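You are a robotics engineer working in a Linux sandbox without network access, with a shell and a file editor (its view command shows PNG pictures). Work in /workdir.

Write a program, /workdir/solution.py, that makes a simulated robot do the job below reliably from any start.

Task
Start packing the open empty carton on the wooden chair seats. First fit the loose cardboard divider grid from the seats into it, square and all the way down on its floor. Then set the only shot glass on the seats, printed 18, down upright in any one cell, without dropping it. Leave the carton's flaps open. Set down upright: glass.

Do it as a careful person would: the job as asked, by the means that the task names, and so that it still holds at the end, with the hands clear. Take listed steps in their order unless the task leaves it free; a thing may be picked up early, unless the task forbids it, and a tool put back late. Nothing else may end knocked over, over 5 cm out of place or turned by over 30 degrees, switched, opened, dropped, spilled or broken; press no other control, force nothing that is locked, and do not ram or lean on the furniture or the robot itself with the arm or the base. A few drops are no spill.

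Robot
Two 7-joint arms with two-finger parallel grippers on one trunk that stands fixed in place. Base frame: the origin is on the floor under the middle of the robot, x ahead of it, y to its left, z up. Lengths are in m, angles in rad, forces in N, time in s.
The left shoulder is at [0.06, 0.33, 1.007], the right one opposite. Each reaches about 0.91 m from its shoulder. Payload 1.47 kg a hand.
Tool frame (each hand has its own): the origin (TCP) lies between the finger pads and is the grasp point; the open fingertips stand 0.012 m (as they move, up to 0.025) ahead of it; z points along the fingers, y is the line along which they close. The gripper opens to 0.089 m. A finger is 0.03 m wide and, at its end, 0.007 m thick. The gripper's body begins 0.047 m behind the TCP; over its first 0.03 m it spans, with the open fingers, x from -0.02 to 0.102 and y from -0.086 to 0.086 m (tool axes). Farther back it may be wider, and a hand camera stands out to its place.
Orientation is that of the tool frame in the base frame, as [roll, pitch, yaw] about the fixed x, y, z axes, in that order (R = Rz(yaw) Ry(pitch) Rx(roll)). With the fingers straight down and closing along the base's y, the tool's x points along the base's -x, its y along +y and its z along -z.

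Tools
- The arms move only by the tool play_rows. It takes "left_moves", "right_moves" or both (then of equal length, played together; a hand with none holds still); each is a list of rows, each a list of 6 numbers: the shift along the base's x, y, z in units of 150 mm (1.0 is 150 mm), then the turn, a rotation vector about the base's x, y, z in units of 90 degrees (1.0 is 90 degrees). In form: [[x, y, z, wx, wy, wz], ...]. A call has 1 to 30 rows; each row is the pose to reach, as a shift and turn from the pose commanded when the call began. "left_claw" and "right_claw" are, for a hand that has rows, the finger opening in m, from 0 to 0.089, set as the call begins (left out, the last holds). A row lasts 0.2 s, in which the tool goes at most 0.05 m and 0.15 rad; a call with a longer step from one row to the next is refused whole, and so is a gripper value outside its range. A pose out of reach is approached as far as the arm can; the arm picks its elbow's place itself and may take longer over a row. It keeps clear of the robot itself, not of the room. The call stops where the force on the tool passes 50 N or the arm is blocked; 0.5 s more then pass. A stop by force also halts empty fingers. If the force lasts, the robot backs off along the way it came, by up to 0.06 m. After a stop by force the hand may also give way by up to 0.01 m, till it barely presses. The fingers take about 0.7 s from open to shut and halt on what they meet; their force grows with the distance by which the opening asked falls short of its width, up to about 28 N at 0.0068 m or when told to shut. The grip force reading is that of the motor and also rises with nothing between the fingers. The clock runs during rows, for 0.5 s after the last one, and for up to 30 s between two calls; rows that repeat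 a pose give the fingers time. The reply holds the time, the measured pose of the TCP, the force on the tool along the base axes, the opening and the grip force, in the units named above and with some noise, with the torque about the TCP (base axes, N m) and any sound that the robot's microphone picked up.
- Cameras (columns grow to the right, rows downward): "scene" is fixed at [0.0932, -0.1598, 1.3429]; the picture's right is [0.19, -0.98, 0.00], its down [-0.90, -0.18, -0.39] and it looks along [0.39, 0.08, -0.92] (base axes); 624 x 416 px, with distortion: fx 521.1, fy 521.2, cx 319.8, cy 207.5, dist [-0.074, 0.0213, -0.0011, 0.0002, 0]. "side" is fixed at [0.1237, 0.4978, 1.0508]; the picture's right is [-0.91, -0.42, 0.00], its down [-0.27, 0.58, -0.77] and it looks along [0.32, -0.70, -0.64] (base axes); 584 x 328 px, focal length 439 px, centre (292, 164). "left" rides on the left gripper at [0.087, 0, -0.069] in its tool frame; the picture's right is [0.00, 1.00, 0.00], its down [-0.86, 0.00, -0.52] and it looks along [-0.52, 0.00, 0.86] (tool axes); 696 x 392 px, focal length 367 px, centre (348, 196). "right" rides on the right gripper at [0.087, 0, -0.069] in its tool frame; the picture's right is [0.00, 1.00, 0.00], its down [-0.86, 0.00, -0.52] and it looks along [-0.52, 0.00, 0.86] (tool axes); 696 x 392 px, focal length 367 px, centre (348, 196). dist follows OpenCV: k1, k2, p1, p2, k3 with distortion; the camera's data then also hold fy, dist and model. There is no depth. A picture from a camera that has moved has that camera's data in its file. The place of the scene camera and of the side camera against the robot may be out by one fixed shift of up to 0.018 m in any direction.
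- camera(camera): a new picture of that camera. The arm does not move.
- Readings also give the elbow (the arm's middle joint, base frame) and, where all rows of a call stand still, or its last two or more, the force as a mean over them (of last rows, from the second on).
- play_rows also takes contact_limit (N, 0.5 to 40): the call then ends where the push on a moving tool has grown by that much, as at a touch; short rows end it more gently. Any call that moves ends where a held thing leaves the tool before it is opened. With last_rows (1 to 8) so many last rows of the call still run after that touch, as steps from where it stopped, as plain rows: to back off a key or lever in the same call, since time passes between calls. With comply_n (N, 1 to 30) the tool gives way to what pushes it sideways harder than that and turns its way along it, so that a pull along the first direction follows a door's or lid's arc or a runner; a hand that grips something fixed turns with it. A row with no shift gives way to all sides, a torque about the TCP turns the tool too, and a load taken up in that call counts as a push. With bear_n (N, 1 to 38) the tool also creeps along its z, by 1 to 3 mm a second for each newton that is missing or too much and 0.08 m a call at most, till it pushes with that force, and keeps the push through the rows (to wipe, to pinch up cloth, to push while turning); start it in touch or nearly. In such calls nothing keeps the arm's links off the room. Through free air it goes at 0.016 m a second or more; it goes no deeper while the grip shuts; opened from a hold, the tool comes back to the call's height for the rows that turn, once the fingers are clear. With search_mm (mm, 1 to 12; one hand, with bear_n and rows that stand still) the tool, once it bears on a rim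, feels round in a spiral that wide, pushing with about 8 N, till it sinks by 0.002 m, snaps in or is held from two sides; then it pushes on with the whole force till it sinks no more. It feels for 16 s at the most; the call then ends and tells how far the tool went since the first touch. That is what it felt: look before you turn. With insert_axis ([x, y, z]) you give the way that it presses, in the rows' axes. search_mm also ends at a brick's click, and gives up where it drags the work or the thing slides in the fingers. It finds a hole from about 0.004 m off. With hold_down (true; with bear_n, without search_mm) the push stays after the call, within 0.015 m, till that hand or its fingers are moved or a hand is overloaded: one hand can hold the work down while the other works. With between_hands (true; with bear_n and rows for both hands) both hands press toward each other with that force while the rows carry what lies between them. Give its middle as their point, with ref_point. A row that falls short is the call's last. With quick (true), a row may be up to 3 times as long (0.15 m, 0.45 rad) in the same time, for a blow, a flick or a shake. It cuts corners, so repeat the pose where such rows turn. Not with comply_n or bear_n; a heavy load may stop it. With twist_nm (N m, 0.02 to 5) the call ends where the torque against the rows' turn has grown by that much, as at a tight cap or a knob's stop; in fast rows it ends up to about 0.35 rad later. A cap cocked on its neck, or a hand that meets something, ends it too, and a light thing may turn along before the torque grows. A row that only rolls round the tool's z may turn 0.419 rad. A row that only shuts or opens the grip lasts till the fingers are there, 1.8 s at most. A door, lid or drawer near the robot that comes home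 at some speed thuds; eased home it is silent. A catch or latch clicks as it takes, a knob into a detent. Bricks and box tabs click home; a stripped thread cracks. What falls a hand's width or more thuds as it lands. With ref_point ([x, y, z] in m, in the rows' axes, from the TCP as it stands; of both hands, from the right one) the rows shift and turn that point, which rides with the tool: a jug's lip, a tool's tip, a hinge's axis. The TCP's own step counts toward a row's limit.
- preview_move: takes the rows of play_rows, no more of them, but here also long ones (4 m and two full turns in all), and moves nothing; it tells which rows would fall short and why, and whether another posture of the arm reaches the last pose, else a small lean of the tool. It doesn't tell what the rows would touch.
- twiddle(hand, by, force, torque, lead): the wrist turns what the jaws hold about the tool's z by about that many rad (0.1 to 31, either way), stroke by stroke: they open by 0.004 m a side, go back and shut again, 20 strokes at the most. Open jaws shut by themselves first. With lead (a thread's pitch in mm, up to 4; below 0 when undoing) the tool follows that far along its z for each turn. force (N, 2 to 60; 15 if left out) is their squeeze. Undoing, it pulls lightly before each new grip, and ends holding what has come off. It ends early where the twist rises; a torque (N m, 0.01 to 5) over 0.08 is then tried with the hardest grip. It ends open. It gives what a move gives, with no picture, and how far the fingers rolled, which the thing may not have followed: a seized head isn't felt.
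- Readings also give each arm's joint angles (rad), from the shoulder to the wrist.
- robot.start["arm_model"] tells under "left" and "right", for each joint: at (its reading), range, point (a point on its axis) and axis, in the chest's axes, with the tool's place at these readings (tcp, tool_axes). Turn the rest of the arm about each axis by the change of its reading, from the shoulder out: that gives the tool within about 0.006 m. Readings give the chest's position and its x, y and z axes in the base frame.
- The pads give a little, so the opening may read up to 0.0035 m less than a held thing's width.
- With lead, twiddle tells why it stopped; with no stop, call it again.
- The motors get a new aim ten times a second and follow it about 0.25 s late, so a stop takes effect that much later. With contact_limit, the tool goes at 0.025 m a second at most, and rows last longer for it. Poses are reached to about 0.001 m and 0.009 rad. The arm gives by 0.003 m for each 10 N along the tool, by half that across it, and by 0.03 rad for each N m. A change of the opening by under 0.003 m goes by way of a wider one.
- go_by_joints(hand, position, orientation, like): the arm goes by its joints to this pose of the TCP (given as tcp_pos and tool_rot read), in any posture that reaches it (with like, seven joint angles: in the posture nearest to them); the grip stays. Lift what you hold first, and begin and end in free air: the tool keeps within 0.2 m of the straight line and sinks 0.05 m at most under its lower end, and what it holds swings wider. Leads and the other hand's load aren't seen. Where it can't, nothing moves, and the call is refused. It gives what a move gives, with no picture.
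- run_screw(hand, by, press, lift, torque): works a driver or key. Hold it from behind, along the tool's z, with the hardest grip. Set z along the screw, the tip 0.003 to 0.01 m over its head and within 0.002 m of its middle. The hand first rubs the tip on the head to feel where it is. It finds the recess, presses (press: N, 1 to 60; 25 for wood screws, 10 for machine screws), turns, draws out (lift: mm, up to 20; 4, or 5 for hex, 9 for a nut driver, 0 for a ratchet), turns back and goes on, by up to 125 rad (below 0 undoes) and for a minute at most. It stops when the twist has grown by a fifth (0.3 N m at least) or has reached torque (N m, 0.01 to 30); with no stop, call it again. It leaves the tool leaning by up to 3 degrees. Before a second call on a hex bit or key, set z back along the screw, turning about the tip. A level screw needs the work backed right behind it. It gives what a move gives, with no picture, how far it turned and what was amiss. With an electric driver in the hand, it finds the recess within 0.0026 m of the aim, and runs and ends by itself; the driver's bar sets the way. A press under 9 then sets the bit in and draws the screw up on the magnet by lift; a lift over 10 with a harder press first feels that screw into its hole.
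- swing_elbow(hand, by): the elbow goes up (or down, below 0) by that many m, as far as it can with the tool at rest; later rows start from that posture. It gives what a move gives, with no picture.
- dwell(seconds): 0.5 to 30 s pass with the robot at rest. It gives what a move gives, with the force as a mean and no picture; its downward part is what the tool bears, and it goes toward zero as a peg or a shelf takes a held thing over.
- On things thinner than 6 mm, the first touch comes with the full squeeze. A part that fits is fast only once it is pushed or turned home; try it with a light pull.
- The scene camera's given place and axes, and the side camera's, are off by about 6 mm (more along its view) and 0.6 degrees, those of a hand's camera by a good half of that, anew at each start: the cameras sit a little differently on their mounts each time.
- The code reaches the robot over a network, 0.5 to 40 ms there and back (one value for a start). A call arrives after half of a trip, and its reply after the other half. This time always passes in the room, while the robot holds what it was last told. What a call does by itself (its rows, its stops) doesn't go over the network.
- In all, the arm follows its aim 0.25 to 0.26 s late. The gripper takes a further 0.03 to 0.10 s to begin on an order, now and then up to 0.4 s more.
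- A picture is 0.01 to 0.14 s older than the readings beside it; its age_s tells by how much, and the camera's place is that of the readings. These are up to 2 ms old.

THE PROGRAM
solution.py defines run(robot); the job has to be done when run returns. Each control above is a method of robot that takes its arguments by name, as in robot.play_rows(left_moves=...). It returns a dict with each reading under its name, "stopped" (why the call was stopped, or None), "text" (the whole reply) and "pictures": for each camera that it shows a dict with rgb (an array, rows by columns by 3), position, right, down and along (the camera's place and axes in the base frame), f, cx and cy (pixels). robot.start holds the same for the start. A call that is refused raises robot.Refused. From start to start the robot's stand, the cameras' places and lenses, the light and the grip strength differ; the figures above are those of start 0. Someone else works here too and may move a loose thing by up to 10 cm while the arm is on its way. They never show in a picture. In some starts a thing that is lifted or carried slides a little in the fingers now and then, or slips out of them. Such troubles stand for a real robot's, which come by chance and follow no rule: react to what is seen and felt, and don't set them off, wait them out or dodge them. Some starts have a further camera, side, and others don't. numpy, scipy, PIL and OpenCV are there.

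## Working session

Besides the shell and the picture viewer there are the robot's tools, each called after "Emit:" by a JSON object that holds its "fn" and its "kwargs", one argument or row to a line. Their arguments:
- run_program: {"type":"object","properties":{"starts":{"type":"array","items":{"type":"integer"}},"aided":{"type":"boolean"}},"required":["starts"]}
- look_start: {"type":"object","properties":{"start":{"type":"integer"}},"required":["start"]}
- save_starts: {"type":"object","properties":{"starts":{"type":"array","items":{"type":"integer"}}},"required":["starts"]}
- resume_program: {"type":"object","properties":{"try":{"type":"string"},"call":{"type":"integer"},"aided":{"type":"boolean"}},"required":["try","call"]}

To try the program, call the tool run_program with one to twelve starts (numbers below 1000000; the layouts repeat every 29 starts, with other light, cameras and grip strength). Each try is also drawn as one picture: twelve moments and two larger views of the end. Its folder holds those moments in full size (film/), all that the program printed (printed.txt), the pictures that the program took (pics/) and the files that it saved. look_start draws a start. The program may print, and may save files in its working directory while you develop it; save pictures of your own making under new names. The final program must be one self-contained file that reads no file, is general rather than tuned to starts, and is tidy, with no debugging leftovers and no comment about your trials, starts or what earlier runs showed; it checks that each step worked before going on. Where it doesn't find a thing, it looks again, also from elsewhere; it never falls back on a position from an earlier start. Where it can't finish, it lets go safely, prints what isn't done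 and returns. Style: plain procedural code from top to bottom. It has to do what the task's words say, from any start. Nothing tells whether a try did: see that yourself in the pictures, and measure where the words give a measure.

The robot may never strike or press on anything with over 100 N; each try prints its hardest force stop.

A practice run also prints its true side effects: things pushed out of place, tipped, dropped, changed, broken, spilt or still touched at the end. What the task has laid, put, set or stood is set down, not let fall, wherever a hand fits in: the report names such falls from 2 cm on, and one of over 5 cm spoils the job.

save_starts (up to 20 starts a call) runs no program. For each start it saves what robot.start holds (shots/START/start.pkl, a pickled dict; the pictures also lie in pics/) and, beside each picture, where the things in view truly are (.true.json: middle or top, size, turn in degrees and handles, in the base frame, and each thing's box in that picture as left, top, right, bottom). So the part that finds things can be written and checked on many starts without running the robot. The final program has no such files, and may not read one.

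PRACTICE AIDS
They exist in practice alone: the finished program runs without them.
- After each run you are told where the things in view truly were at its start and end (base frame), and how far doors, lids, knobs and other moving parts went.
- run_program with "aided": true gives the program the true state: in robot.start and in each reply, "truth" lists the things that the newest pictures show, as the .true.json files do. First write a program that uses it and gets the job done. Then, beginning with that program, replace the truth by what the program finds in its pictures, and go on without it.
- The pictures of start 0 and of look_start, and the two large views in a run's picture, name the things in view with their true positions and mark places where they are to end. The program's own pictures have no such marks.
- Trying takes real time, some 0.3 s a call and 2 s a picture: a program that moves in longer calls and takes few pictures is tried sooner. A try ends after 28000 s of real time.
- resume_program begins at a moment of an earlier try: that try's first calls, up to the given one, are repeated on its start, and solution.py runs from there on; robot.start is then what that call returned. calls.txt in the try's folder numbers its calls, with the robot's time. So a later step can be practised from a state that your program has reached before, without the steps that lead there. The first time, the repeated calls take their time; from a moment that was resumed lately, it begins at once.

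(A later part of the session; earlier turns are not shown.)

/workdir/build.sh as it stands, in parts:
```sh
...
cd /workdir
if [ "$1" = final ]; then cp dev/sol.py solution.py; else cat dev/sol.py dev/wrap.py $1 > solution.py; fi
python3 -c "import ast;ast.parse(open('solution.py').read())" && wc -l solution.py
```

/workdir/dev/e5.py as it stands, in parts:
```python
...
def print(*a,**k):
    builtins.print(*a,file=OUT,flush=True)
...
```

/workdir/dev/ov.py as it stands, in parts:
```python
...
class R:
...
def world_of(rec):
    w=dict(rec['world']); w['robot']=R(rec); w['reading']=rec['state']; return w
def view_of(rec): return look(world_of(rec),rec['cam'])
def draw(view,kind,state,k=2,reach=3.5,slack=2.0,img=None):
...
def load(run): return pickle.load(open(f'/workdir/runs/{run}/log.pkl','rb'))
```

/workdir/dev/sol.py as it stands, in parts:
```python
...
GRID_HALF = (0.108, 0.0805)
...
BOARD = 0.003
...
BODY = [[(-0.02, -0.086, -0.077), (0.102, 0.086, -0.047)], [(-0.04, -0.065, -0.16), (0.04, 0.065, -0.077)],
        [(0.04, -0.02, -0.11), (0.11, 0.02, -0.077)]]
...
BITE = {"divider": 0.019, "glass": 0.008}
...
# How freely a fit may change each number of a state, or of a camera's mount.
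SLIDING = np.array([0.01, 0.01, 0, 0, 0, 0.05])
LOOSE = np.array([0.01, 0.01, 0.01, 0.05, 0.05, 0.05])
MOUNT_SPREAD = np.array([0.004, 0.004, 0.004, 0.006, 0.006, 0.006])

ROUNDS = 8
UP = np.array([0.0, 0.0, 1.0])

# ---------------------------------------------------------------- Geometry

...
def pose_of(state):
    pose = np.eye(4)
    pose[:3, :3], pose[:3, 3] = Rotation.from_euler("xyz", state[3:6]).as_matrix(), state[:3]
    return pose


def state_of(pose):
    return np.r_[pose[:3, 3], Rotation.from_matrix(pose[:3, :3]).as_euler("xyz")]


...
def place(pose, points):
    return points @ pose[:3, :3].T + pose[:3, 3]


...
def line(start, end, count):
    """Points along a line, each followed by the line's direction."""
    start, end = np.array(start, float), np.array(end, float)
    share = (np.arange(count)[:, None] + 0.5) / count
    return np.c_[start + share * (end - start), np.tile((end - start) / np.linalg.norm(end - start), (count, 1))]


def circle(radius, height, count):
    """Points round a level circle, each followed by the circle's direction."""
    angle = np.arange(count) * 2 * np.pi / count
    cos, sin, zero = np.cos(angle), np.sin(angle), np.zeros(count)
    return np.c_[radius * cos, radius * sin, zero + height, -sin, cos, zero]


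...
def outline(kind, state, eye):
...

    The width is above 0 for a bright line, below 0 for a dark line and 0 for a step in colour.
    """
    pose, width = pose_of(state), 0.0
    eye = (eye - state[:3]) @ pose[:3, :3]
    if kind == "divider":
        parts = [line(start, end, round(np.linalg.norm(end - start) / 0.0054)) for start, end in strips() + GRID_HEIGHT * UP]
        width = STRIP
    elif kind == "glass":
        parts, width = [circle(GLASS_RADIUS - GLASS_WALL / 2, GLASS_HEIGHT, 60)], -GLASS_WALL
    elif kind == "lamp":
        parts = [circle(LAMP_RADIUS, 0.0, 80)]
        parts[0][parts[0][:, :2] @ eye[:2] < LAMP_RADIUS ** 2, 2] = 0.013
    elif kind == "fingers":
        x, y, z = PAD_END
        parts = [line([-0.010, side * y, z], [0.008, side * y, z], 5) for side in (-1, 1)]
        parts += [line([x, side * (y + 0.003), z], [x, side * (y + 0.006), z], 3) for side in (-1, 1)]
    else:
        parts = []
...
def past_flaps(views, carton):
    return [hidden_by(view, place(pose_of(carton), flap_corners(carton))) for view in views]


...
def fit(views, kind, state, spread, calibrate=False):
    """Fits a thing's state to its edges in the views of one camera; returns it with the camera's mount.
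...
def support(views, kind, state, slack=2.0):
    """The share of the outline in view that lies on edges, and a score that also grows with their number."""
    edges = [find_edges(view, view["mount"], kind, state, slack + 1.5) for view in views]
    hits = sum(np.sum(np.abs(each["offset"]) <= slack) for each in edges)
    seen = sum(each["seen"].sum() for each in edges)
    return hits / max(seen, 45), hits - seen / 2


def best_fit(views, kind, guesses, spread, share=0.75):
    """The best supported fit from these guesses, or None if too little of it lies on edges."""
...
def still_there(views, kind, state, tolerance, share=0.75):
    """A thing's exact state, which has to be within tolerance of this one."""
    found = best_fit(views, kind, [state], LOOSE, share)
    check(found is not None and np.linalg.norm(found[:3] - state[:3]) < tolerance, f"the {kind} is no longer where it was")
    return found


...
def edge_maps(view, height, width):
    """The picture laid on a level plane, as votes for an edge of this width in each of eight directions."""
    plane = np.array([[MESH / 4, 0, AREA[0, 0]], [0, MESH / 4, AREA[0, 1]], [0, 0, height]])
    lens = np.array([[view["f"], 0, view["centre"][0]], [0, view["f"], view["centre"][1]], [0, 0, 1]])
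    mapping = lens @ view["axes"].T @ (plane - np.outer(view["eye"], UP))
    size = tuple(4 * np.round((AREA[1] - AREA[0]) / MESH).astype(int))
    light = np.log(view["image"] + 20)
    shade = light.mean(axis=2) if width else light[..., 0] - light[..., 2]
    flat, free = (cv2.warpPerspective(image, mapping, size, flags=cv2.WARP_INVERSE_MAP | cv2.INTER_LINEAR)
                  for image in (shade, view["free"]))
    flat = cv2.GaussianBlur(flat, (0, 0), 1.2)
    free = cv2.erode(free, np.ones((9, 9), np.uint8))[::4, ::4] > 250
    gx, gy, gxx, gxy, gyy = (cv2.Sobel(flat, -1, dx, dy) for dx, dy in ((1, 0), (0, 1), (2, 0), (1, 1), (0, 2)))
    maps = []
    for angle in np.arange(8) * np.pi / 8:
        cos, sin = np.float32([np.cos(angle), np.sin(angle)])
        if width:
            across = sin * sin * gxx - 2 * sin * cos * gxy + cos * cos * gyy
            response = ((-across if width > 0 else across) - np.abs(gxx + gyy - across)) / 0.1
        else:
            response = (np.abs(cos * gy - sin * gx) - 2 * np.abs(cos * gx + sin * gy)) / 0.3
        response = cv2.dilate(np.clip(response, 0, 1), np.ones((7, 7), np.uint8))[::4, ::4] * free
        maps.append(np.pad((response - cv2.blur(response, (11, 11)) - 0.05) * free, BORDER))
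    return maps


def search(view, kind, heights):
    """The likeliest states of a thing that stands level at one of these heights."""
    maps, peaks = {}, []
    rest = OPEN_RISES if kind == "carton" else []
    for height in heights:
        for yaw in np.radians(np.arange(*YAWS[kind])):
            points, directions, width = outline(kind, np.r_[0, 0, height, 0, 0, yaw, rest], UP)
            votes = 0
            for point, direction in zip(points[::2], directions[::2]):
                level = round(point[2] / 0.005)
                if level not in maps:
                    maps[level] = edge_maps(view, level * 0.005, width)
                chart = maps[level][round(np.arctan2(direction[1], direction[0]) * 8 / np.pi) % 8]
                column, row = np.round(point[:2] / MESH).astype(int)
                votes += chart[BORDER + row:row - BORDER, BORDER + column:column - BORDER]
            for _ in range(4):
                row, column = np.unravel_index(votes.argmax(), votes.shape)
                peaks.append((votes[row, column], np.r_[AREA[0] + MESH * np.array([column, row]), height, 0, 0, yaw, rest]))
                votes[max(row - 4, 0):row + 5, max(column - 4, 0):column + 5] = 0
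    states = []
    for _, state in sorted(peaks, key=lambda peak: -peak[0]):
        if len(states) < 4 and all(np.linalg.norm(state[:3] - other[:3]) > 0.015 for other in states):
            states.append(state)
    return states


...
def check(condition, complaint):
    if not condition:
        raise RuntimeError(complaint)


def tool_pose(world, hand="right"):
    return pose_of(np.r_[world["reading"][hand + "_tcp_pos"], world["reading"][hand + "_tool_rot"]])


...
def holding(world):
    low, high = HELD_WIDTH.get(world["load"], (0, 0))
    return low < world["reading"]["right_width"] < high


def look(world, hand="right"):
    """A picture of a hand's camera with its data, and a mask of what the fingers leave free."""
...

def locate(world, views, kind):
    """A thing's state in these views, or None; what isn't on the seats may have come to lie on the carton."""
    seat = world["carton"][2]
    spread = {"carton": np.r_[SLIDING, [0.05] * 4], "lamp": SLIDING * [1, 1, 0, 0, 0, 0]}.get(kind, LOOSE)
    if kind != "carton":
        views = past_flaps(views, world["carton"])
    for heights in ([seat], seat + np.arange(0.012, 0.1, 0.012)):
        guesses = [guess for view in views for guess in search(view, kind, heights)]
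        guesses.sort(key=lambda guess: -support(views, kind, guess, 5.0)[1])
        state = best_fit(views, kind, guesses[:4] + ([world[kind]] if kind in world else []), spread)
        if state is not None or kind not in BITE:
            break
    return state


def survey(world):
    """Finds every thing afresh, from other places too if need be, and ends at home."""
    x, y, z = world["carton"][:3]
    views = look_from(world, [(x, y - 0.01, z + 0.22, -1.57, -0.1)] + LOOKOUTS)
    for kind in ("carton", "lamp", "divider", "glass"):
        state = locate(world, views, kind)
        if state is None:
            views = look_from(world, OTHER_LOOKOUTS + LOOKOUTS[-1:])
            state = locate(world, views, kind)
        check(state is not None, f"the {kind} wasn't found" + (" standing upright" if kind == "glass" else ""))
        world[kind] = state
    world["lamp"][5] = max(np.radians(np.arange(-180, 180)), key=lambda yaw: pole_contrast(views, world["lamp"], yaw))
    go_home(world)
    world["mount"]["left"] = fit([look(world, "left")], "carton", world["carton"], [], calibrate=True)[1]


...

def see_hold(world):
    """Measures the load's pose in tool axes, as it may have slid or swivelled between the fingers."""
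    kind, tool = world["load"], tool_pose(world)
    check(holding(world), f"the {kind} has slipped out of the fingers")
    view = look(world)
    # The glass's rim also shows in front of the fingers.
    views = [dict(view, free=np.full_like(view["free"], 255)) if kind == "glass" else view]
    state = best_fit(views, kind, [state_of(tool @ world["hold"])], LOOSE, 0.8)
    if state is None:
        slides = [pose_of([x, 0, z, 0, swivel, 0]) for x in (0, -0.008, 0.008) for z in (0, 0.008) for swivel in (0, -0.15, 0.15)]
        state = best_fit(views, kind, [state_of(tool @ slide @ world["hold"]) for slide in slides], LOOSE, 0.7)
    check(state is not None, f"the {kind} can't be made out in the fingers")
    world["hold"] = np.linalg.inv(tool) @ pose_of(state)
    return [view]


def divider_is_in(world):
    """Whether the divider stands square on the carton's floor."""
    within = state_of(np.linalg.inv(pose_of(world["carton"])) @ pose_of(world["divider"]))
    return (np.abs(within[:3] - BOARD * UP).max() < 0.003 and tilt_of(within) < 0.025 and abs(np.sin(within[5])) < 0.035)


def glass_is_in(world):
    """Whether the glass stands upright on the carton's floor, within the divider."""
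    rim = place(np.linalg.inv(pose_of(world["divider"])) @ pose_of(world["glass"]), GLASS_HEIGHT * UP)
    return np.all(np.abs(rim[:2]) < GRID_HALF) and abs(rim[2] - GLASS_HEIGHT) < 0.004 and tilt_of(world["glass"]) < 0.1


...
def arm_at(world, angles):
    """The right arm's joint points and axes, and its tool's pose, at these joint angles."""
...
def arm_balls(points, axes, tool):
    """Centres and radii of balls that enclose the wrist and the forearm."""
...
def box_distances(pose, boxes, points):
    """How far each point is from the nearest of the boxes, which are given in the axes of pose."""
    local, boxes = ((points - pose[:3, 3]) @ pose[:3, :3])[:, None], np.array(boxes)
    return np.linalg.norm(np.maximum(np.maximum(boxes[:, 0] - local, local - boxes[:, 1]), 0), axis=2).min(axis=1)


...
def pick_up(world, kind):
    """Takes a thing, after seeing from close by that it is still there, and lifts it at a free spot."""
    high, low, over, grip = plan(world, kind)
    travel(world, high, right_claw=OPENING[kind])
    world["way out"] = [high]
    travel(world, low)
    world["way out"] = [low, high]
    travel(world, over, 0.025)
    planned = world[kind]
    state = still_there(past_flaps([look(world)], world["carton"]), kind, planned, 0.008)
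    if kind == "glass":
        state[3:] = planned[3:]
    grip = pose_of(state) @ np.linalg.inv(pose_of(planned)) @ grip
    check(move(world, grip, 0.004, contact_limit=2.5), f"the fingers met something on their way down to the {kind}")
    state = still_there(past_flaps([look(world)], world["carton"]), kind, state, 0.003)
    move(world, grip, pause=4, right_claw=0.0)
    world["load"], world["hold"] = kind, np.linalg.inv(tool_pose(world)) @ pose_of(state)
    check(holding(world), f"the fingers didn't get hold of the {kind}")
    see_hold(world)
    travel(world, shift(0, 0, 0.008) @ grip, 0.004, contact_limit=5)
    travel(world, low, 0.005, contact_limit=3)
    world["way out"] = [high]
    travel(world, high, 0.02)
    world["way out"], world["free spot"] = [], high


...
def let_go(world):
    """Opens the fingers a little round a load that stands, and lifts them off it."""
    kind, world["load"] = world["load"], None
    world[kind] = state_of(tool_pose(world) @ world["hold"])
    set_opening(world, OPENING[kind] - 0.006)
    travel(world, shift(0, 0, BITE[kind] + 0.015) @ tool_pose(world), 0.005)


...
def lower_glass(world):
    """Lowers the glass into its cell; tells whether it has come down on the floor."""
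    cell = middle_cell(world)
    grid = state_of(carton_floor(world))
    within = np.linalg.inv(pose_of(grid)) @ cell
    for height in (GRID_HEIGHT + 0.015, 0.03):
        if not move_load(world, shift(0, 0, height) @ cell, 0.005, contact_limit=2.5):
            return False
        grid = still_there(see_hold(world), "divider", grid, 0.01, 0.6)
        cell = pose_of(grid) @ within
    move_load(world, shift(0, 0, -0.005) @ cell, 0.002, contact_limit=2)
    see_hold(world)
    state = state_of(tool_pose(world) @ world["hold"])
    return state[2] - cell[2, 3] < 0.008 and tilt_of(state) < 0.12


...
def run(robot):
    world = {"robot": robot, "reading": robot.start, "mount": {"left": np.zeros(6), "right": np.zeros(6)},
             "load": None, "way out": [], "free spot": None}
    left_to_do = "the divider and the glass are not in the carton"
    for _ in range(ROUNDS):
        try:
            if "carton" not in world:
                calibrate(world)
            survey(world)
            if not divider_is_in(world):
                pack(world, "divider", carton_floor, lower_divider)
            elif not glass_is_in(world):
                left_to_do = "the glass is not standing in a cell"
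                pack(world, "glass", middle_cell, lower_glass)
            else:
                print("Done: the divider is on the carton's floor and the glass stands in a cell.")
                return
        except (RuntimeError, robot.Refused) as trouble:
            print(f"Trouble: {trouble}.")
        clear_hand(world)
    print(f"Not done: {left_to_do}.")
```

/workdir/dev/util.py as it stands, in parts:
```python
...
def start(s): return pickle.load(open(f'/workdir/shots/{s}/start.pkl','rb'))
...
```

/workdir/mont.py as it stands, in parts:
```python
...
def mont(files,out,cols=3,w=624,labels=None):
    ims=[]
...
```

View /workdir/v/a.png

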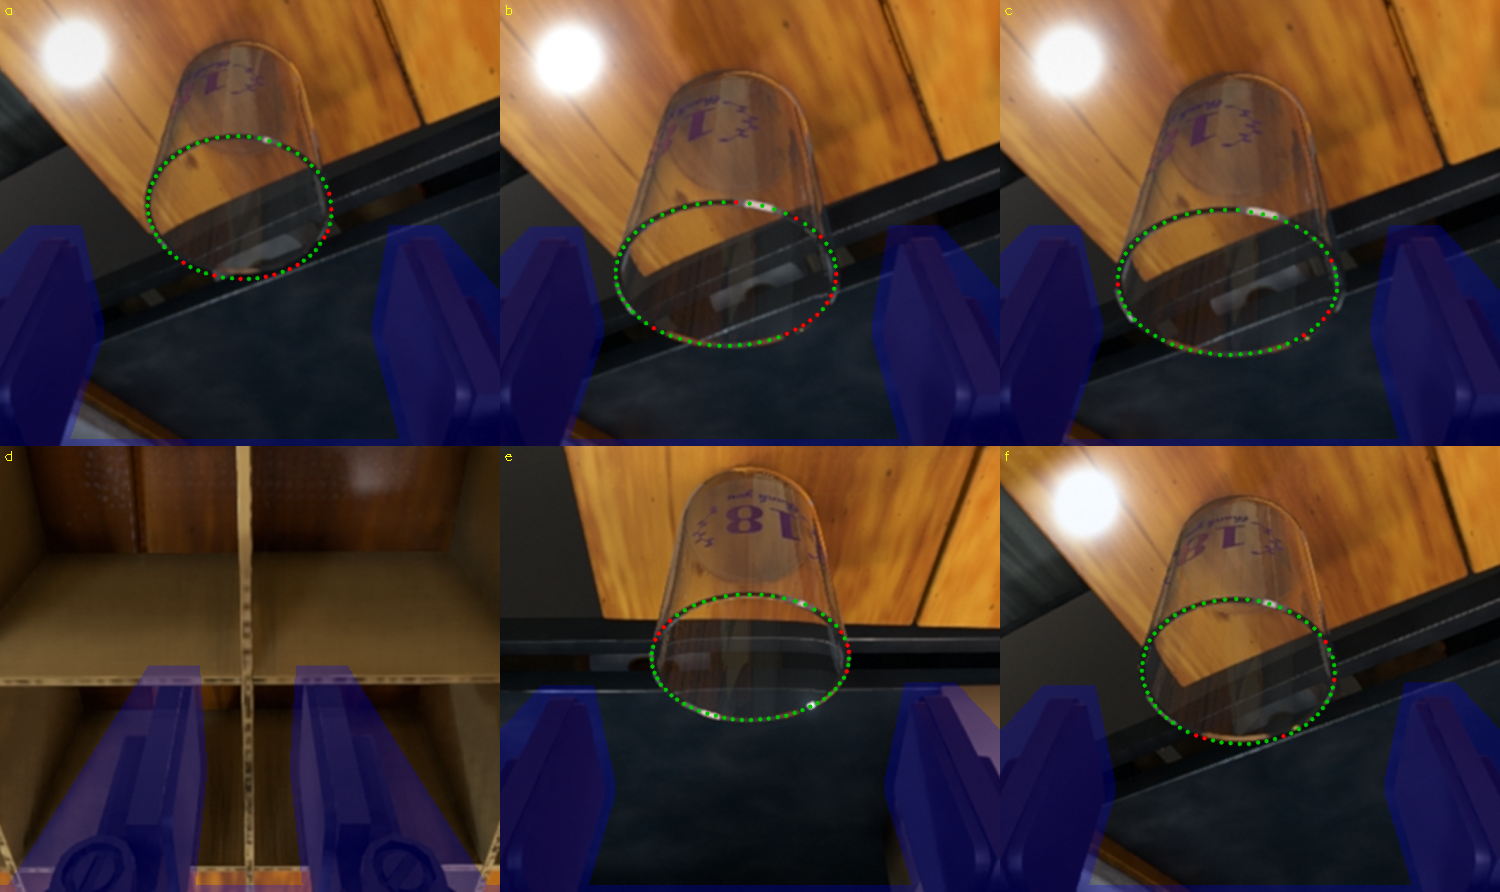

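```bash
cd /workdir/dev && cat > cl.py <<'E'
from ov import *
import re
np.set_printoptions(precision=2,suppress=True,linewidth=200)
for run in sys.argv[1:]:
    n=int(run.split('start')[1]); st=pickle.load(open(f'/workdir/shots/{n if n<40 else 0}/start.pkl','rb'))
    class Rb: start=st
    w={'robot':Rb,'reading':st}
    T=open(f'/workdir/runs/{run}/trace.txt').read()
    c=eval(re.search(r'TRUTH ring light \((\[.*?\])',T).group(1)); off=np.array([c[0]-.578,c[1]+.358,0])
    ring=circle(0.112,0,64)[:,:2]@[[0.26,0.97,0],[-0.686,0.182,0.7]]+[.552,-.385,.813]+off
    hold=line([.629,-.414,.687],[.59,-.2235,.687],10)[:,:3]+off
    res=[]
    for l in T.split('\n'):
        m=re.match(r't=([\d.]+) .* at (\[.*?\]).* q (\[.*?\])',l)
        if not m: continue
        P,A,tool=arm_at(w,np.array(eval(m.group(3)))); C,r=arm_balls(P,A,tool)
        up=np.array([P[3]+k*(P[5]-P[3]) for k in np.linspace(0,.5,6)]+[P[3]+k*(P[1]-P[3]) for k in np.linspace(0,1,6)])
        res.append((round((cdist(ring,C)-r).min()-.02,3),round(cdist(ring,up).min()-.02-.07,3),round(box_distances(tool,BODY,ring).min()-.02,3),round((cdist(hold,C)-r).min()-.022,3),m.group(1),m.group(2)))
    print(run,*[f'{nm} {min(res,key=lambda x:x[i])[i]} t={min(res,key=lambda x:x[i])[4]} {min(res,key=lambda x:x[i])[5]};' for i,nm in ((0,'ring-wrist'),(1,'ring-upper'),(2,'ring-body'),(3,'holder'))])
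E
python3 cl.py 012_start17 012_start18 012_start19 012_start20 012_start21 012_start22 011_start6 011_start8; cd ..; grep -A3 FAULT runs/012_start20/trace.txt runs/012_start22/trace.txt -h | cut -c1-200
```

```text
012_start17 ring-wrist 0.027 t=254.3 [490.9, -413.0, 459.8]; ring-upper 0.046 t=257.1 [490.6, -414.7, 464.8]; ring-body 0.061 t=2.6 [427.3, -374.3, 655.5]; holder 0.074 t=182.2 [500.3, -190.5, 443.9];
012_start18 ring-wrist 0.026 t=456.4 [340.8, -438.0, 459.4]; ring-upper 0.048 t=127.8 [455.8, -349.8, 458.3]; ring-body 0.044 t=2.8 [384.2, -257.6, 713.2]; holder 0.072 t=237.7 [449.5, -201.4, 575.0];
012_start19 ring-wrist 0.034 t=184.6 [505.5, -277.1, 572.6]; ring-upper 0.062 t=102.1 [559.8, -268.8, 478.1]; ring-body 0.058 t=3.0 [414.5, -348.3, 692.3]; holder 0.015 t=96.7 [559.7, -270.1, 453.9];
012_start20 ring-wrist 0.05 t=77.9 [498.7, -201.0, 574.7]; ring-upper 0.084 t=157.1 [420.0, -369.3, 460.2]; ring-body 0.074 t=2.8 [392.6, -324.4, 694.0]; holder 0.074 t=83.2 [501.2, -189.9, 445.6];
012_start21 ring-wrist 0.044 t=205.0 [405.6, -444.1, 589.5]; ring-upper 0.081 t=307.5 [404.7, -446.4, 460.8]; ring-body 0.087 t=81.4 [500.1, -203.4, 575.0]; holder 0.075 t=81.4 [500.1, -203.4, 575.0];
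012_start22 ring-wrist 0.039 t=222.1 [422.7, -376.5, 594.2]; ring-upper 0.084 t=214.5 [421.0, -371.0, 458.4]; ring-body 0.084 t=92.8 [501.6, -202.0, 573.8]; holder 0.07 t=134.1 [502.8, -202.4, 484.4];
011_start6 ring-wrist 0.022 t=117.1 [370.3, -369.8, 458.5]; ring-upper 0.054 t=115.5 [370.0, -369.6, 459.0]; ring-body 0.065 t=2.8 [371.8, -275.0, 680.3]; holder 0.075 t=57.4 [449.8, -201.0, 574.2];
011_start8 ring-wrist 0.052 t=126.4 [417.5, -370.4, 589.6]; ring-upper 0.086 t=119.9 [420.0, -371.9, 458.1]; ring-body 0.087 t=2.8 [392.1, -245.8, 730.4]; holder 0.131 t=59.3 [443.3, -201.3, 573.8];
FAULT drop
t=89.5 {'contact_limit': 3, 'right_claw': 0.0} at [499.5, -201.2, 486.0] F [0.5, -0.3, 0.3] M [0.01, 0.01, 0.01] w 0.0019 q [0.3, 1.18, -0.0, 1.93, 0.07, 0.04, -1.34] 
    TRUTH divider ([0.5, -0.202, 0.443], -180.0, 0)
t=91.2 {} at [500.2, -202.2, 574.3] F [-0.6, -0.1, -0.3] M [0.0, 0.02, 0.01] w 0.0019 q [0.31, 0.89, -0.01, 2.12, 0.14, 0.13, -1.41] 
--
FAULT drop
t=97.3 {'right_claw': 0.0} at [499.5, 69.8, 572.4] F [-1.0, -0.1, 0.2] M [-0.01, -0.01, -0.03] w 0.0 q [0.81, 1.14, -0.08, 1.51, 0.15, 0.5, -0.92] 
    TRUTH divider ([0.502, -0.202, 0.41], -180.0, 0)
!! the divider has slipped out of the fingers
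```

```bash
cd /workdir && python3 - <<'E'
s=open('dev/sol.py').read()
def sub(a,b):
    global s
    assert a in s, a
    s=s.replace(a,b)
def between(a,b,new):
    global s
    i=s.index(a); s=s[:i]+new+s[s.index(b,i):]
between('SLIDING = np.array','MOUNT_SPREAD','''LOOSE = np.array([0.01, 0.01, 0.01, 0.05, 0.05, 0.05])
SLIDING = LOOSE * [1, 1, 0, 0, 0, 1]
FREEDOM = {"carton": np.r_[SLIDING, [0.05] * 4], "divider": LOOSE, "glass": SLIDING[:2], "lamp": SLIDING[:2]}
''')
sub('found = best_fit(views, kind, [state], LOOSE, share)','found = best_fit(views, kind, [state], FREEDOM[kind], share)')
between('def locate(','def survey(','''def in_carton(world, state):
    return np.all(np.abs(place(np.linalg.inv(pose_of(world["carton"])), state[:3])[:2]) < GRID_HALF)


def locate(world, views, kind):
    """A thing's state in these views, or None. It is sought all over the seats unless it is plainly where it was."""
    seat = world["carton"][2]
    if kind != "carton":
        views = past_flaps(views, world["carton"])
    state = best_fit(views, kind, [world[kind]], FREEDOM[kind], 0.9) if kind in world else None
    # A divider that has slipped may have come to lie on the carton.
    for heights in [[seat]] + [seat + np.arange(0.012, 0.1, 0.012)] * (kind == "divider"):
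        if state is None:
            guesses = [guess for view in views for guess in search(view, kind, heights)]
            for guess in guesses:
                guess[2] += BOARD * (kind in BITE and in_carton(world, guess))
            guesses.sort(key=lambda guess: -support(views, kind, guess, 5.0)[1])
            state = best_fit(views, kind, guesses[:5], FREEDOM[kind])
    return state


''')
between('def see_hold(','def divider_is_in(','''def see_hold(world):
    """Measures the load's pose in tool axes, as it may have slid or swivelled in the fingers; returns the view."""
    kind, tool = world["load"], tool_pose(world)
    check(holding(world), f"the {kind} has slipped out of the fingers")
    view, expected = look(world), state_of(tool @ world["hold"])
    views = [view]
    if kind == "glass":
        # Its rim also shows in front of the fingers, but tells its tilt poorly: what still matches is kept.
        views = [dict(view, free=np.full_like(view["free"], 255))]
        if support(views, kind, expected)[0] > 0.7:
            return view
    state = best_fit(views, kind, [expected], LOOSE, 0.85)
    if state is None:
        slides = [pose_of([x, 0, z, 0, swivel, 0])
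                  for x in (0, -0.008, 0.008) for z in (0, 0.008) for swivel in (0, -0.15, 0.15)]
        state = best_fit(views, kind, [state_of(tool @ slide @ world["hold"]) for slide in slides], LOOSE, 0.7)
    check(state is not None, f"the {kind} can't be made out in the fingers")
    world["hold"] = np.linalg.inv(tool) @ pose_of(state)
    return view


''')
between('def glass_is_in(','# ------','')
sub('not glass_is_in(world)','not in_carton(world, world["glass"])')
sub('still_there(see_hold(world), "divider"','still_there([see_hold(world)], "divider"')
sub('''    if kind == "glass":
        state[3:] = planned[3:]
''','')
sub('''of the {kind}")
    see_hold(world)
''','''of the {kind}")
''')
sub('''    world[kind] = state_of(tool_pose(world) @ world["hold"])
''','''    del world[kind]
''')
sub('state[2] - cell[2, 3] < 0.008','state[2] - cell[2, 3] < 0.012')
sub('ROUNDS = 8','ROUNDS = 10')
open('dev/sol.py','w').write(s)
E
cd dev; cat > a4.py <<'E'
from ov import *
import glob,time
np.set_printoptions(precision=1,suppress=True,linewidth=200)
H={'glass':.031,'divider':.028}
for run in sys.argv[1:]:
  L=load(run)
  idx=[i for i,r in enumerate(L) if r['tag']=='survey' and r['cam']=='right']; out=[]; seen=set()
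  for k in range(0,len(idx)-3,4):
    r=L[idx[k]+4]; w=world_of(r); V=[view_of(L[i]) for i in idx[k:k+4]]
    for kind in('glass','divider'):
      t=np.array(r['truth'][kind][0])-[0,0,H[kind]]
      if (kind,tuple(t.round(2))) in seen: continue
      seen.add((kind,tuple(t.round(2)))); w.pop(kind,None); s=locate(w,V,kind)
      out.append(f"{kind[0]}{t[:2].round(2).tolist()} "+('NONE' if s is None else f"{(s[:3]-t)*1e3} {support(past_flaps(V,w['carton']),kind,s)[0]:.2f}"))
  print(run,' | '.join(out))
  out=[]
  for i,r in enumerate(L):
    if r['tag']=='pick_up' and r['state']['right_width']>.06:
      w=world_of(r); t=np.array(r['truth']['glass'][0])-[0,0,.031]; g=np.r_[t[:2]+[.002,-.002],w['carton'][2],0,0,0]
      v=past_flaps([view_of(r)],w['carton']); s=fit(v,'glass',g,FREEDOM['glass'])[0]; out.append(f"{(s[:2]-t[:2])*1e3} {support(v,'glass',s)[0]:.2f}")
  print('    close',' '.join(out))
E
python3 a4.py 012_start17 012_start18 012_start21 > /tmp/o1 & python3 a4.py 012_start19 012_start22 011_start7 011_start14 > /tmp/o2; wait; cat /tmp/o1 /tmp/o2
```

```text
012_start17 g[0.42, -0.37] [-0.3 -0.2 -0.6] 1.00 | d[0.5, -0.19] [-0.2 -0.3 -1. ] 1.00 | g[0.49, -0.41] [-0.6 -0.3 -0.4] 1.00 | d[0.5, 0.08] [-0.1 -0.1 -0.5] 1.00 | g[0.48, 0.08] [ 0.1 -0.1 -0.4] 0.99
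    close [-0.2 -0.9] 1.00 [-0.1 -1.3] 1.00 [-0.5 -1.1] 1.00 [-0.5 -1.3] 0.98
012_start18 g[0.37, -0.37] [-0.5  0.3 -0.3] 0.99 | d[0.45, -0.19] [-0.8 -0.2 -0.4] 0.99 | g[0.46, -0.36] [-0.8 -0.1 -0.3] 0.98 | g[0.34, -0.44] [-1.4  0.6 -0.1] 0.93 | d[0.45, 0.08] [-0.7 -0.2 -0.8] 1.00 | g[0.43, 0.08] [-0.   0.1 -0.1] 0.93
    close [-0.2 -1. ] 0.98 [-0.5 -0.8] 0.98 [-0.5 -1.2] 0.97 [ 0.2 -0.4] 0.87 [-0.4 -0.2] 0.93 [-0.1 -0.3] 0.90 [-0.6 -0.5] 0.97 [-1.4 -0.4] 0.92
012_start21 g[0.42, -0.37] [-0.3 -0.3  0. ] 1.00 | d[0.5, -0.19] [ 0.2 -1.4 -1.2] 1.00 | d[0.5, 0.07] [-0.2 -0.9 -0.8] 1.00 | g[0.4, -0.45] [-0.2  0.2  0. ] 0.84
    close [-0.9 -0.6] 0.85 [ 0.1 -0.3] 0.93 [-0.4  0.2] 0.83 [ 0.4 -0.5] 0.93 [-0.  -0.1] 0.87 [ 0.2 -0.5] 0.90 [-0.7 -0.4] 0.90 [ 0.1 -0.2] 0.95 [-0.6 -0.2] 0.90 [ 0.1 -0.1] 0.95 [-0.1 -0.6] 0.88 [-0.  -0.2] 0.95 [ 0.2 -0.2] 0.88
012_start19 g[0.42, -0.42] [ 0.7 -0.  -0.9] 1.00 | d[0.5, -0.24] [ 0.3  0.1 -1.1] 1.00 | d[0.56, -0.27] [ 0.5  1.  -0.9] 1.00 | d[0.5, 0.02] [-0.1 -0.5 -0.6] 1.00 | g[0.48, 0.02] NONE
    close [ 0.2 -0.3] 0.98 [ 0.2 -0.4] 1.00
012_start22 g[0.42, -0.37] [ 0.6 -0.5 -0.6] 1.00 | d[0.5, -0.19] [ 0.5 -0.7 -0.6] 1.00 | d[0.5, -0.2] [0.3 0.1 0.4] 1.00 | d[0.5, 0.07] [ 1.2 -0.7 -1.3] 1.00 | g[0.48, 0.07] [ 1.  -0.7 -0.6] 0.99
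    close [ 0.3 -0.8] 1.00 [ 0.5 -0.6] 0.98
011_start7 g[0.42, -0.42] [-0.5 -0.6 -0.5] 1.00 | d[0.5, -0.24] [-0.8 -0.2 -0.3] 1.00 | d[0.5, 0.02] [-1.  -0.5 -0.7] 1.00 | g[0.48, 0.03] [-0.9 -0.6 -0.5] 0.97
    close [-0.4 -0.8] 1.00 [-0.2 -0.6] 0.98
011_start14 g[0.42, -0.37] [-0.7 -0.  -0.6] 1.00 | d[0.5, -0.19] [-1.1  0.3 -0.8] 1.00 | d[0.5, 0.07] [-0.9  0.  -0.6] 1.00 | g[0.48, 0.07] [-1.2  0.5 -0.6] 1.00
    close [-0.7 -0.6] 0.98 [-0.9 -0.7] 0.98
```

```bash
cd /workdir/dev && cat > a1.py <<'E'
from ov import *
np.set_printoptions(precision=1,suppress=True,linewidth=200)
L=load('012_start19'); idx=[i for i,r in enumerate(L) if r['tag']=='survey' and r['cam']=='right'][-4:]
r=L[idx[-1]+1]; w=world_of(r); V=past_flaps([view_of(L[i]) for i in idx],w['carton'])
t=np.r_[np.array(r['truth']['glass'][0])-[0,0,.031],0,0,0]; t=fit(V,'glass',t,FREEDOM['glass'])[0]; print(t*1e3,[np.round(support([v],'glass',t),2).tolist() for v in V])
for v in V:
    for g in search(v,'glass',[w['carton'][2]]):
        g[2]+=BOARD*in_carton(w,g); print((g[:3]*1e3).round(),np.round(support(V,'glass',g,5.0),2).tolist(),np.round(support(V,'glass',fit(V,'glass',g,FREEDOM['glass'])[0]),2).tolist(),end=' | ')
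    print()
mont([draw(v,'glass',t+[0,0,1,0,0,0]) for v in V[:2]],'/workdir/v/a.png',2,800)
E
python3 a1.py
```

```text
[476.5  24.4 385.    0.    0.    0. ] [[0.98, 29.0], [1.0, 30.0], [0.98, 29.0], [0.87, 19.5]]
[569.  75. 384.] [0.66, 26.0] [0.43, -10.5] | [440.  75. 384.] [0.83, 59.0] [0.53, 5.0] | [524.  75. 384.] [0.77, 48.0] [0.48, -3.0] | [578.  -6. 384.] [0.5, 1.0] [0.37, -30.5] | 
[440. -27. 384.] [0.72, 51.5] [0.49, -2.0] | [440.  72. 384.] [0.81, 55.0] [0.48, -3.0] | [530.  72. 384.] [0.69, 35.0] [0.53, 6.0] | [485. -24. 384.] [0.72, 53.0] [0.5, -1.0] | 
[446.  69. 384.] [0.57, 13.0] [0.48, -3.0] | [536.  12. 384.] [0.66, 35.0] [0.47, -6.0] | [539.  63. 384.] [0.54, 7.0] [0.58, 14.5] | [491.  69. 384.] [0.68, 33.0] [0.58, 14.0] | 
[ 254. -348.  381.] [0.62, 8.5] [0.45, -3.5] | [ 227. -504.  381.] [0.82, 19.0] [0.73, 14.0] | [536.  12. 384.] [0.66, 35.0] [0.47, -6.0] | [ 248. -504.  381.] [0.88, 23.0] [0.73, 14.0] | 
```

View /workdir/v/a.png

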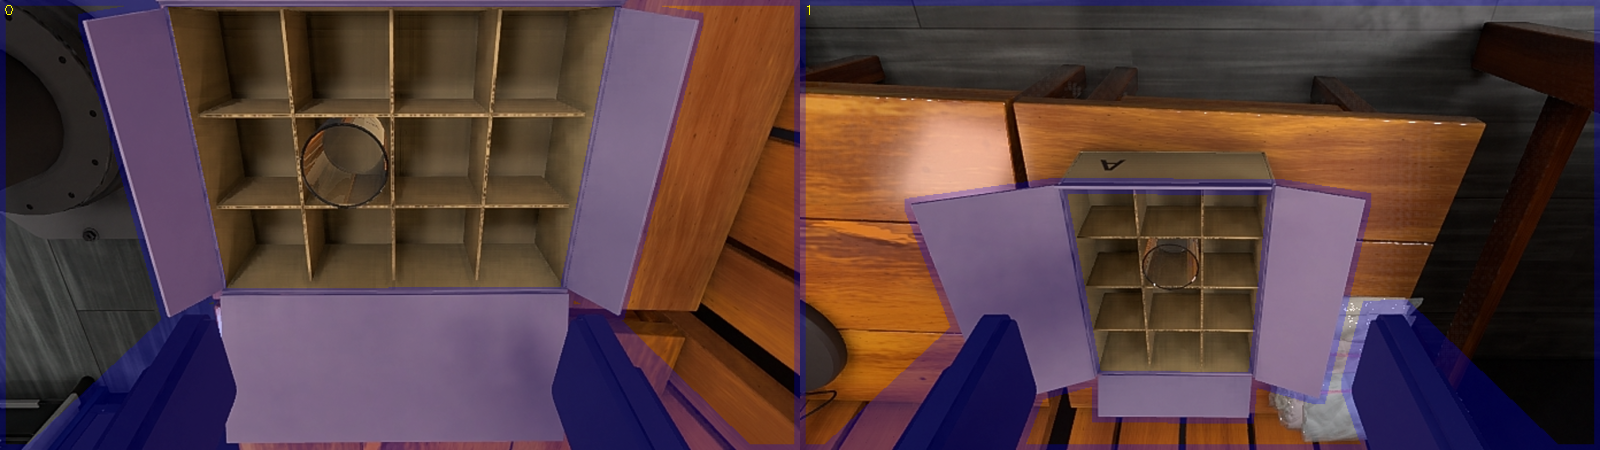

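```bash
cd /workdir/dev && cat > a5.py <<'E'
from ov import *
import glob,inspect,re
np.set_printoptions(precision=2,suppress=True,linewidth=200)
H={'glass':.031,'divider':.028,'carton':.034}
CASES=[]
for run in sorted(glob.glob('/workdir/runs/01[12]_*')):
  run=run.split('/')[-1]; L=load(run); seen=set()
  idx=[i for i,r in enumerate(L) if r['tag']=='survey' and r['cam']=='right']
  for k in range(0,len(idx)-3,4):
    r=L[idx[k]+4]; w=world_of(r); V0=[view_of(L[i]) for i in idx[k:k+4]]; V=past_flaps(V0,w['carton'])
    for kind in sys.argv[1].split(','):
      t=np.array(r['truth'][kind][0])-[0,0,H[kind]] if kind!='lamp' else w['lamp'][:3]
      if (kind,tuple(t.round(2))) in seen: continue
      seen.add((kind,tuple(t.round(2)))); CASES.append((run,kind,t,V0 if kind=='carton' else V,w['carton'][2]))
src=inspect.getsource(sol.edge_maps); ssrc=inspect.getsource(sol.search).replace('    states = []','    return peaks\n    states = []')
for expr in sys.argv[2:]:
  ns=dict(vars(sol)); exec(src.replace('np.clip(response, 0, 1)',expr),ns); exec(ssrc,ns); R={}
  for run,kind,t,V,z in CASES:
    m=[]
    for v in V:
      P=ns['search'](v,kind,[z]); tr=[p[0] for p in P if np.linalg.norm(p[1][:2]-t[:2])<.008]; fa=[p[0] for p in P if np.linalg.norm(p[1][:2]-t[:2])>.02]
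      m.append(max(tr,default=0)/max(max(fa,default=0),1e-3))
    R.setdefault(kind+('-in' if kind in BITE and t[1]>-.05 else ''),[]).append(sorted(m)[-2:])
  print(expr,*[f'\n   {k} n={len(v)} best view: min {np.min(v,0)[1]:.2f} med {np.median(v,0)[1]:.2f}; 2nd: min {np.min(v,0)[0]:.2f} med {np.median(v,0)[0]:.2f}' for k,v in R.items()],flush=True)
E
python3 a5.py glass 'np.clip(response, 0, 1)' 'np.log1p(np.maximum(response,0))' > /tmp/o1 & python3 a5.py glass 'np.clip(response/3, 0, 1)'  'np.tanh(np.maximum(response,0)/2)' 'np.clip(response/6, 0, 1)' > /tmp/o2; wait; cat /tmp/o1 /tmp/o2
```

```text
np.clip(response, 0, 1) 
   glass n=14 best view: min 1.08 med 1.44; 2nd: min 0.00 med 1.27 
   glass-in n=9 best view: min 0.00 med 1.00; 2nd: min 0.00 med 0.83
np.log1p(np.maximum(response,0)) 
   glass n=14 best view: min 1.26 med 2.25; 2nd: min 0.00 med 2.04 
   glass-in n=9 best view: min 1.74 med 2.30; 2nd: min 1.37 med 1.89
np.clip(response/3, 0, 1) 
   glass n=14 best view: min 1.26 med 2.14; 2nd: min 0.00 med 1.92 
   glass-in n=9 best view: min 1.76 med 1.96; 2nd: min 1.35 med 1.73
np.tanh(np.maximum(response,0)/2) 
   glass n=14 best view: min 1.22 med 2.09; 2nd: min 0.00 med 1.88 
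   glass-in n=9 best view: min 1.60 med 1.79; 2nd: min 1.26 med 1.56
np.clip(response/6, 0, 1) 
   glass n=14 best view: min 0.85 med 2.57; 2nd: min 0.00 med 2.37 
   glass-in n=9 best view: min 2.59 med 2.83; 2nd: min 1.36 med 2.58
```

```bash
cd /workdir/dev && (python3 a5.py divider,lamp 'np.clip(response, 0, 1)' 'np.log1p(np.maximum(response,0))' > /tmp/o1; python3 a5.py glass 'np.log1p(np.maximum(np.maximum(response,0),(-across-np.abs(gxx+gyy-across))/0.1))' >> /tmp/o1) & cd /workdir/dev; python3 a5.py carton 'np.clip(response, 0, 1)' 'np.log1p(np.maximum(response,0))' > /tmp/o2; wait; cat /tmp/o1 /tmp/o2
```

```text
np.clip(response, 0, 1) 
   divider n=12 best view: min 1.26 med 1.36; 2nd: min 1.07 med 1.21 
   lamp n=10 best view: min 0.00 med 1.59; 2nd: min 0.00 med 1.17 
   divider-in n=11 best view: min 1.30 med 1.35; 2nd: min 1.27 med 1.31
np.log1p(np.maximum(response,0)) 
   divider n=12 best view: min 1.22 med 1.30; 2nd: min 1.16 med 1.28 
   lamp n=10 best view: min 0.00 med 1.61; 2nd: min 0.00 med 0.67 
   divider-in n=11 best view: min 1.29 med 1.37; 2nd: min 1.28 med 1.34
np.log1p(np.maximum(np.maximum(response,0),(-across-np.abs(gxx+gyy-across))/0.1)) 
   glass n=14 best view: min 1.14 med 1.99; 2nd: min 0.00 med 1.60 
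   glass-in n=9 best view: min 1.59 med 1.98; 2nd: min 1.45 med 1.57
np.clip(response, 0, 1) 
   carton n=16 best view: min 1.82 med 2.14; 2nd: min 1.48 med 1.90
np.log1p(np.maximum(response,0)) 
   carton n=16 best view: min 1.56 med 1.91; 2nd: min 1.39 med 1.68
```

```bash
cd /workdir/dev && sed -i 's/np.clip(response, 0, 1), np.ones/np.log1p(np.maximum(response, 0)), np.ones/' sol.py && cat > a1.py <<'E'
from ov import *
import glob
np.set_printoptions(precision=0,suppress=True,linewidth=200)
for run in sorted(glob.glob('/workdir/runs/01[12]_*')):
  run=run.split('/')[-1]; L=load(run)
  idx=[i for i,r in enumerate(L) if r['tag']=='survey' and r['cam']=='right'][:4]
  w=world_of(L[idx[-1]+1]); V=past_flaps([view_of(L[i]) for i in idx],w['carton']); t=w.pop('lamp')
  G=[g for v in V for g in search(v,'lamp',[w['carton'][2]])]
  d=np.array([np.linalg.norm(g[:2]-t[:2]) for g in G]).reshape(-1,4)*1e3
  s=locate(w,V,'lamp')
  print(run,d.min(1),d.argmin(1),[ (g[:2]-t[:2])*1e3 for g in G[12:13]],None if s is None else ((s-t)[:2]*1e3,round(support(V,'lamp',s)[0],2)))
E
python3 a1.py
```

```text
Traceback (most recent call last):
  File "/workdir/dev/a1.py", line 9, in <module>
    d=np.array([np.linalg.norm(g[:2]-t[:2]) for g in G]).reshape(-1,4)*1e3
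      ~~~~~~~~~~~~~~~~~~~~~~~~~~~~~~~~~~~~~~~~~~~~~~~~~~~~~~~~~~^^^^^^
ValueError: cannot reshape array of size 15 into shape (4)
```

```bash
cd /workdir/dev && cat > a1.py <<'E'
from ov import *
import glob
np.set_printoptions(precision=0,suppress=True,linewidth=200)
for run in sorted(glob.glob('/workdir/runs/01[12]_*')):
  run=run.split('/')[-1]; L=load(run)
  idx=[i for i,r in enumerate(L) if r['tag']=='survey' and r['cam']=='right'][:4]
  w=world_of(L[idx[-1]+1]); V=past_flaps([view_of(L[i]) for i in idx],w['carton']); t=w.pop('lamp')
  G=[search(v,'lamp',[w['carton'][2]]) for v in V]
  s=locate(w,V,'lamp')
  print(run,[(min(g,key=lambda s:np.linalg.norm(s[:2]-t[:2]))[:2]-t[:2])*1e3 for g in G[1:]],None if s is None else ((s-t)[:2]*1e3,round(support(V,'lamp',s)[0],2)))
E
python3 a1.py | sed 's/array//g; s/np.float64//'
```

```text
011_start14 [([ 5., -4.]), ([-7.,  2.]), ([-7., -1.])] (([0., 0.]), (0.93))
011_start6 [([-11.,  10.]), ([-5.,  4.]), ([-5.,  4.])] (([0., 0.]), (0.95))
011_start7 [([-10.,  20.]), ([-7.,  8.]), ([-7.,  8.])] None
011_start8 [([-13.,   7.]), ([-7.,  1.]), ([-7.,  1.])] (([ 0., -0.]), (0.95))
012_start17 [([-7.,  6.]), ([-7., -0.]), ([-7., -0.])] (([ 0., -0.]), (0.95))
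012_start18 [([-5.,  9.]), ([-5.,  6.]), ([-2.,  3.])] (([0., 0.]), (0.95))
012_start19 [([-11.,  10.]), ([-8.,  4.]), ([-5.,  4.])] (([-0.,  0.]), (0.94))
012_start20 [([ 5., -1.]), ([-10.,   5.]), ([-10.,   5.])] (([ 0., -0.]), (0.93))
012_start21 [([-16.,  12.]), ([-10.,   3.]), ([-10.,   3.])] (([-0., -0.]), (0.95))
012_start22 [([-17.,  15.]), ([-8.,  6.]), ([-11.,   3.])] (([-0., -0.]), (0.95))
```

```bash
cd /workdir/dev && sed -i 's/outline(kind, np.r_\[0, 0, height, 0, 0, yaw, rest\], UP)/outline(kind, np.r_[0, 0, height, 0, 0, yaw, rest], -view["axes"][:, 2])/' sol.py && python3 a1.py | sed 's/array//g; s/np.float64//'; python3 a4.py 012_start19 012_start21 | cut -c1-250
```

```text
011_start14 [([ 5., -4.]), ([ 5., -1.]), ([ 2., -4.])] (([0., 0.]), (0.93))
011_start6 [([-206.,  241.]), ([ 1., -5.]), ([1., 1.])] (([0., 0.]), (0.95))
011_start7 [([2., 2.]), ([ 2., -1.]), ([2., 2.])] (([0., 0.]), (0.88))
011_start8 [([ 2., -5.]), ([ 5., -5.]), ([ 2., -5.])] (([0., 0.]), (0.96))
012_start17 [([ 8., -9.]), ([ 5., -6.]), ([ 2., -6.])] (([ 0., -0.]), (0.95))
012_start18 [([ 7., -9.]), ([ 7., -6.]), ([ 4., -0.])] (([0., 0.]), (0.95))
012_start19 [([-65., 130.]), ([ 1., -8.]), ([ 4., -8.])] (([ 0., -0.]), (0.94))
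012_start20 [([ 2., -4.]), ([ 2., -7.]), ([-1.,  2.])] (([-0., -0.]), (0.94))
012_start21 [([-1., -3.]), ([-1.,  0.]), ([-1.,  0.])] (([-0.,  0.]), (0.96))
012_start22 [([-2.,  0.]), ([-2.,  0.]), ([-2., -3.])] (([-0.,  0.]), (0.95))
012_start19 g[0.42, -0.42] [ 0.7 -0.  -0.9] 1.00 | d[0.5, -0.24] [ 0.3  0.1 -1.1] 1.00 | d[0.56, -0.27] [ 0.5  1.  -0.9] 1.00 | d[0.5, 0.02] [-0.1 -0.5 -0.6] 1.00 | g[0.48, 0.02] [ 0.6  0.3 -0.5] 1.00
    close [ 0.2 -0.3] 0.98 [ 0.2 -0.4] 1.00
012_start21 g[0.42, -0.37] [-0.3 -0.3  0. ] 1.00 | d[0.5, -0.19] [ 0.2 -1.4 -1.2] 1.00 | d[0.5, 0.07] [-0.2 -0.8 -0.8] 1.00 | g[0.4, -0.45] [-0.2  0.2  0. ] 0.84
    close [-0.9 -0.6] 0.85 [ 0.1 -0.3] 0.93 [-0.4  0.2] 0.83 [ 0.4 -0.5] 0.93 [-0.  -0.1] 0.87 [ 0.2 -0.5] 0.90 [-0.7 -0.4] 0.90 [ 0.1 -0.2] 0.95 [-0.6 -0.2] 0.90 [ 0.1 -0.1] 0.95 [-0.1 -0.6] 0.88 [-0.  -0.2] 0.95 [ 0.2 -0.2] 0.88
```

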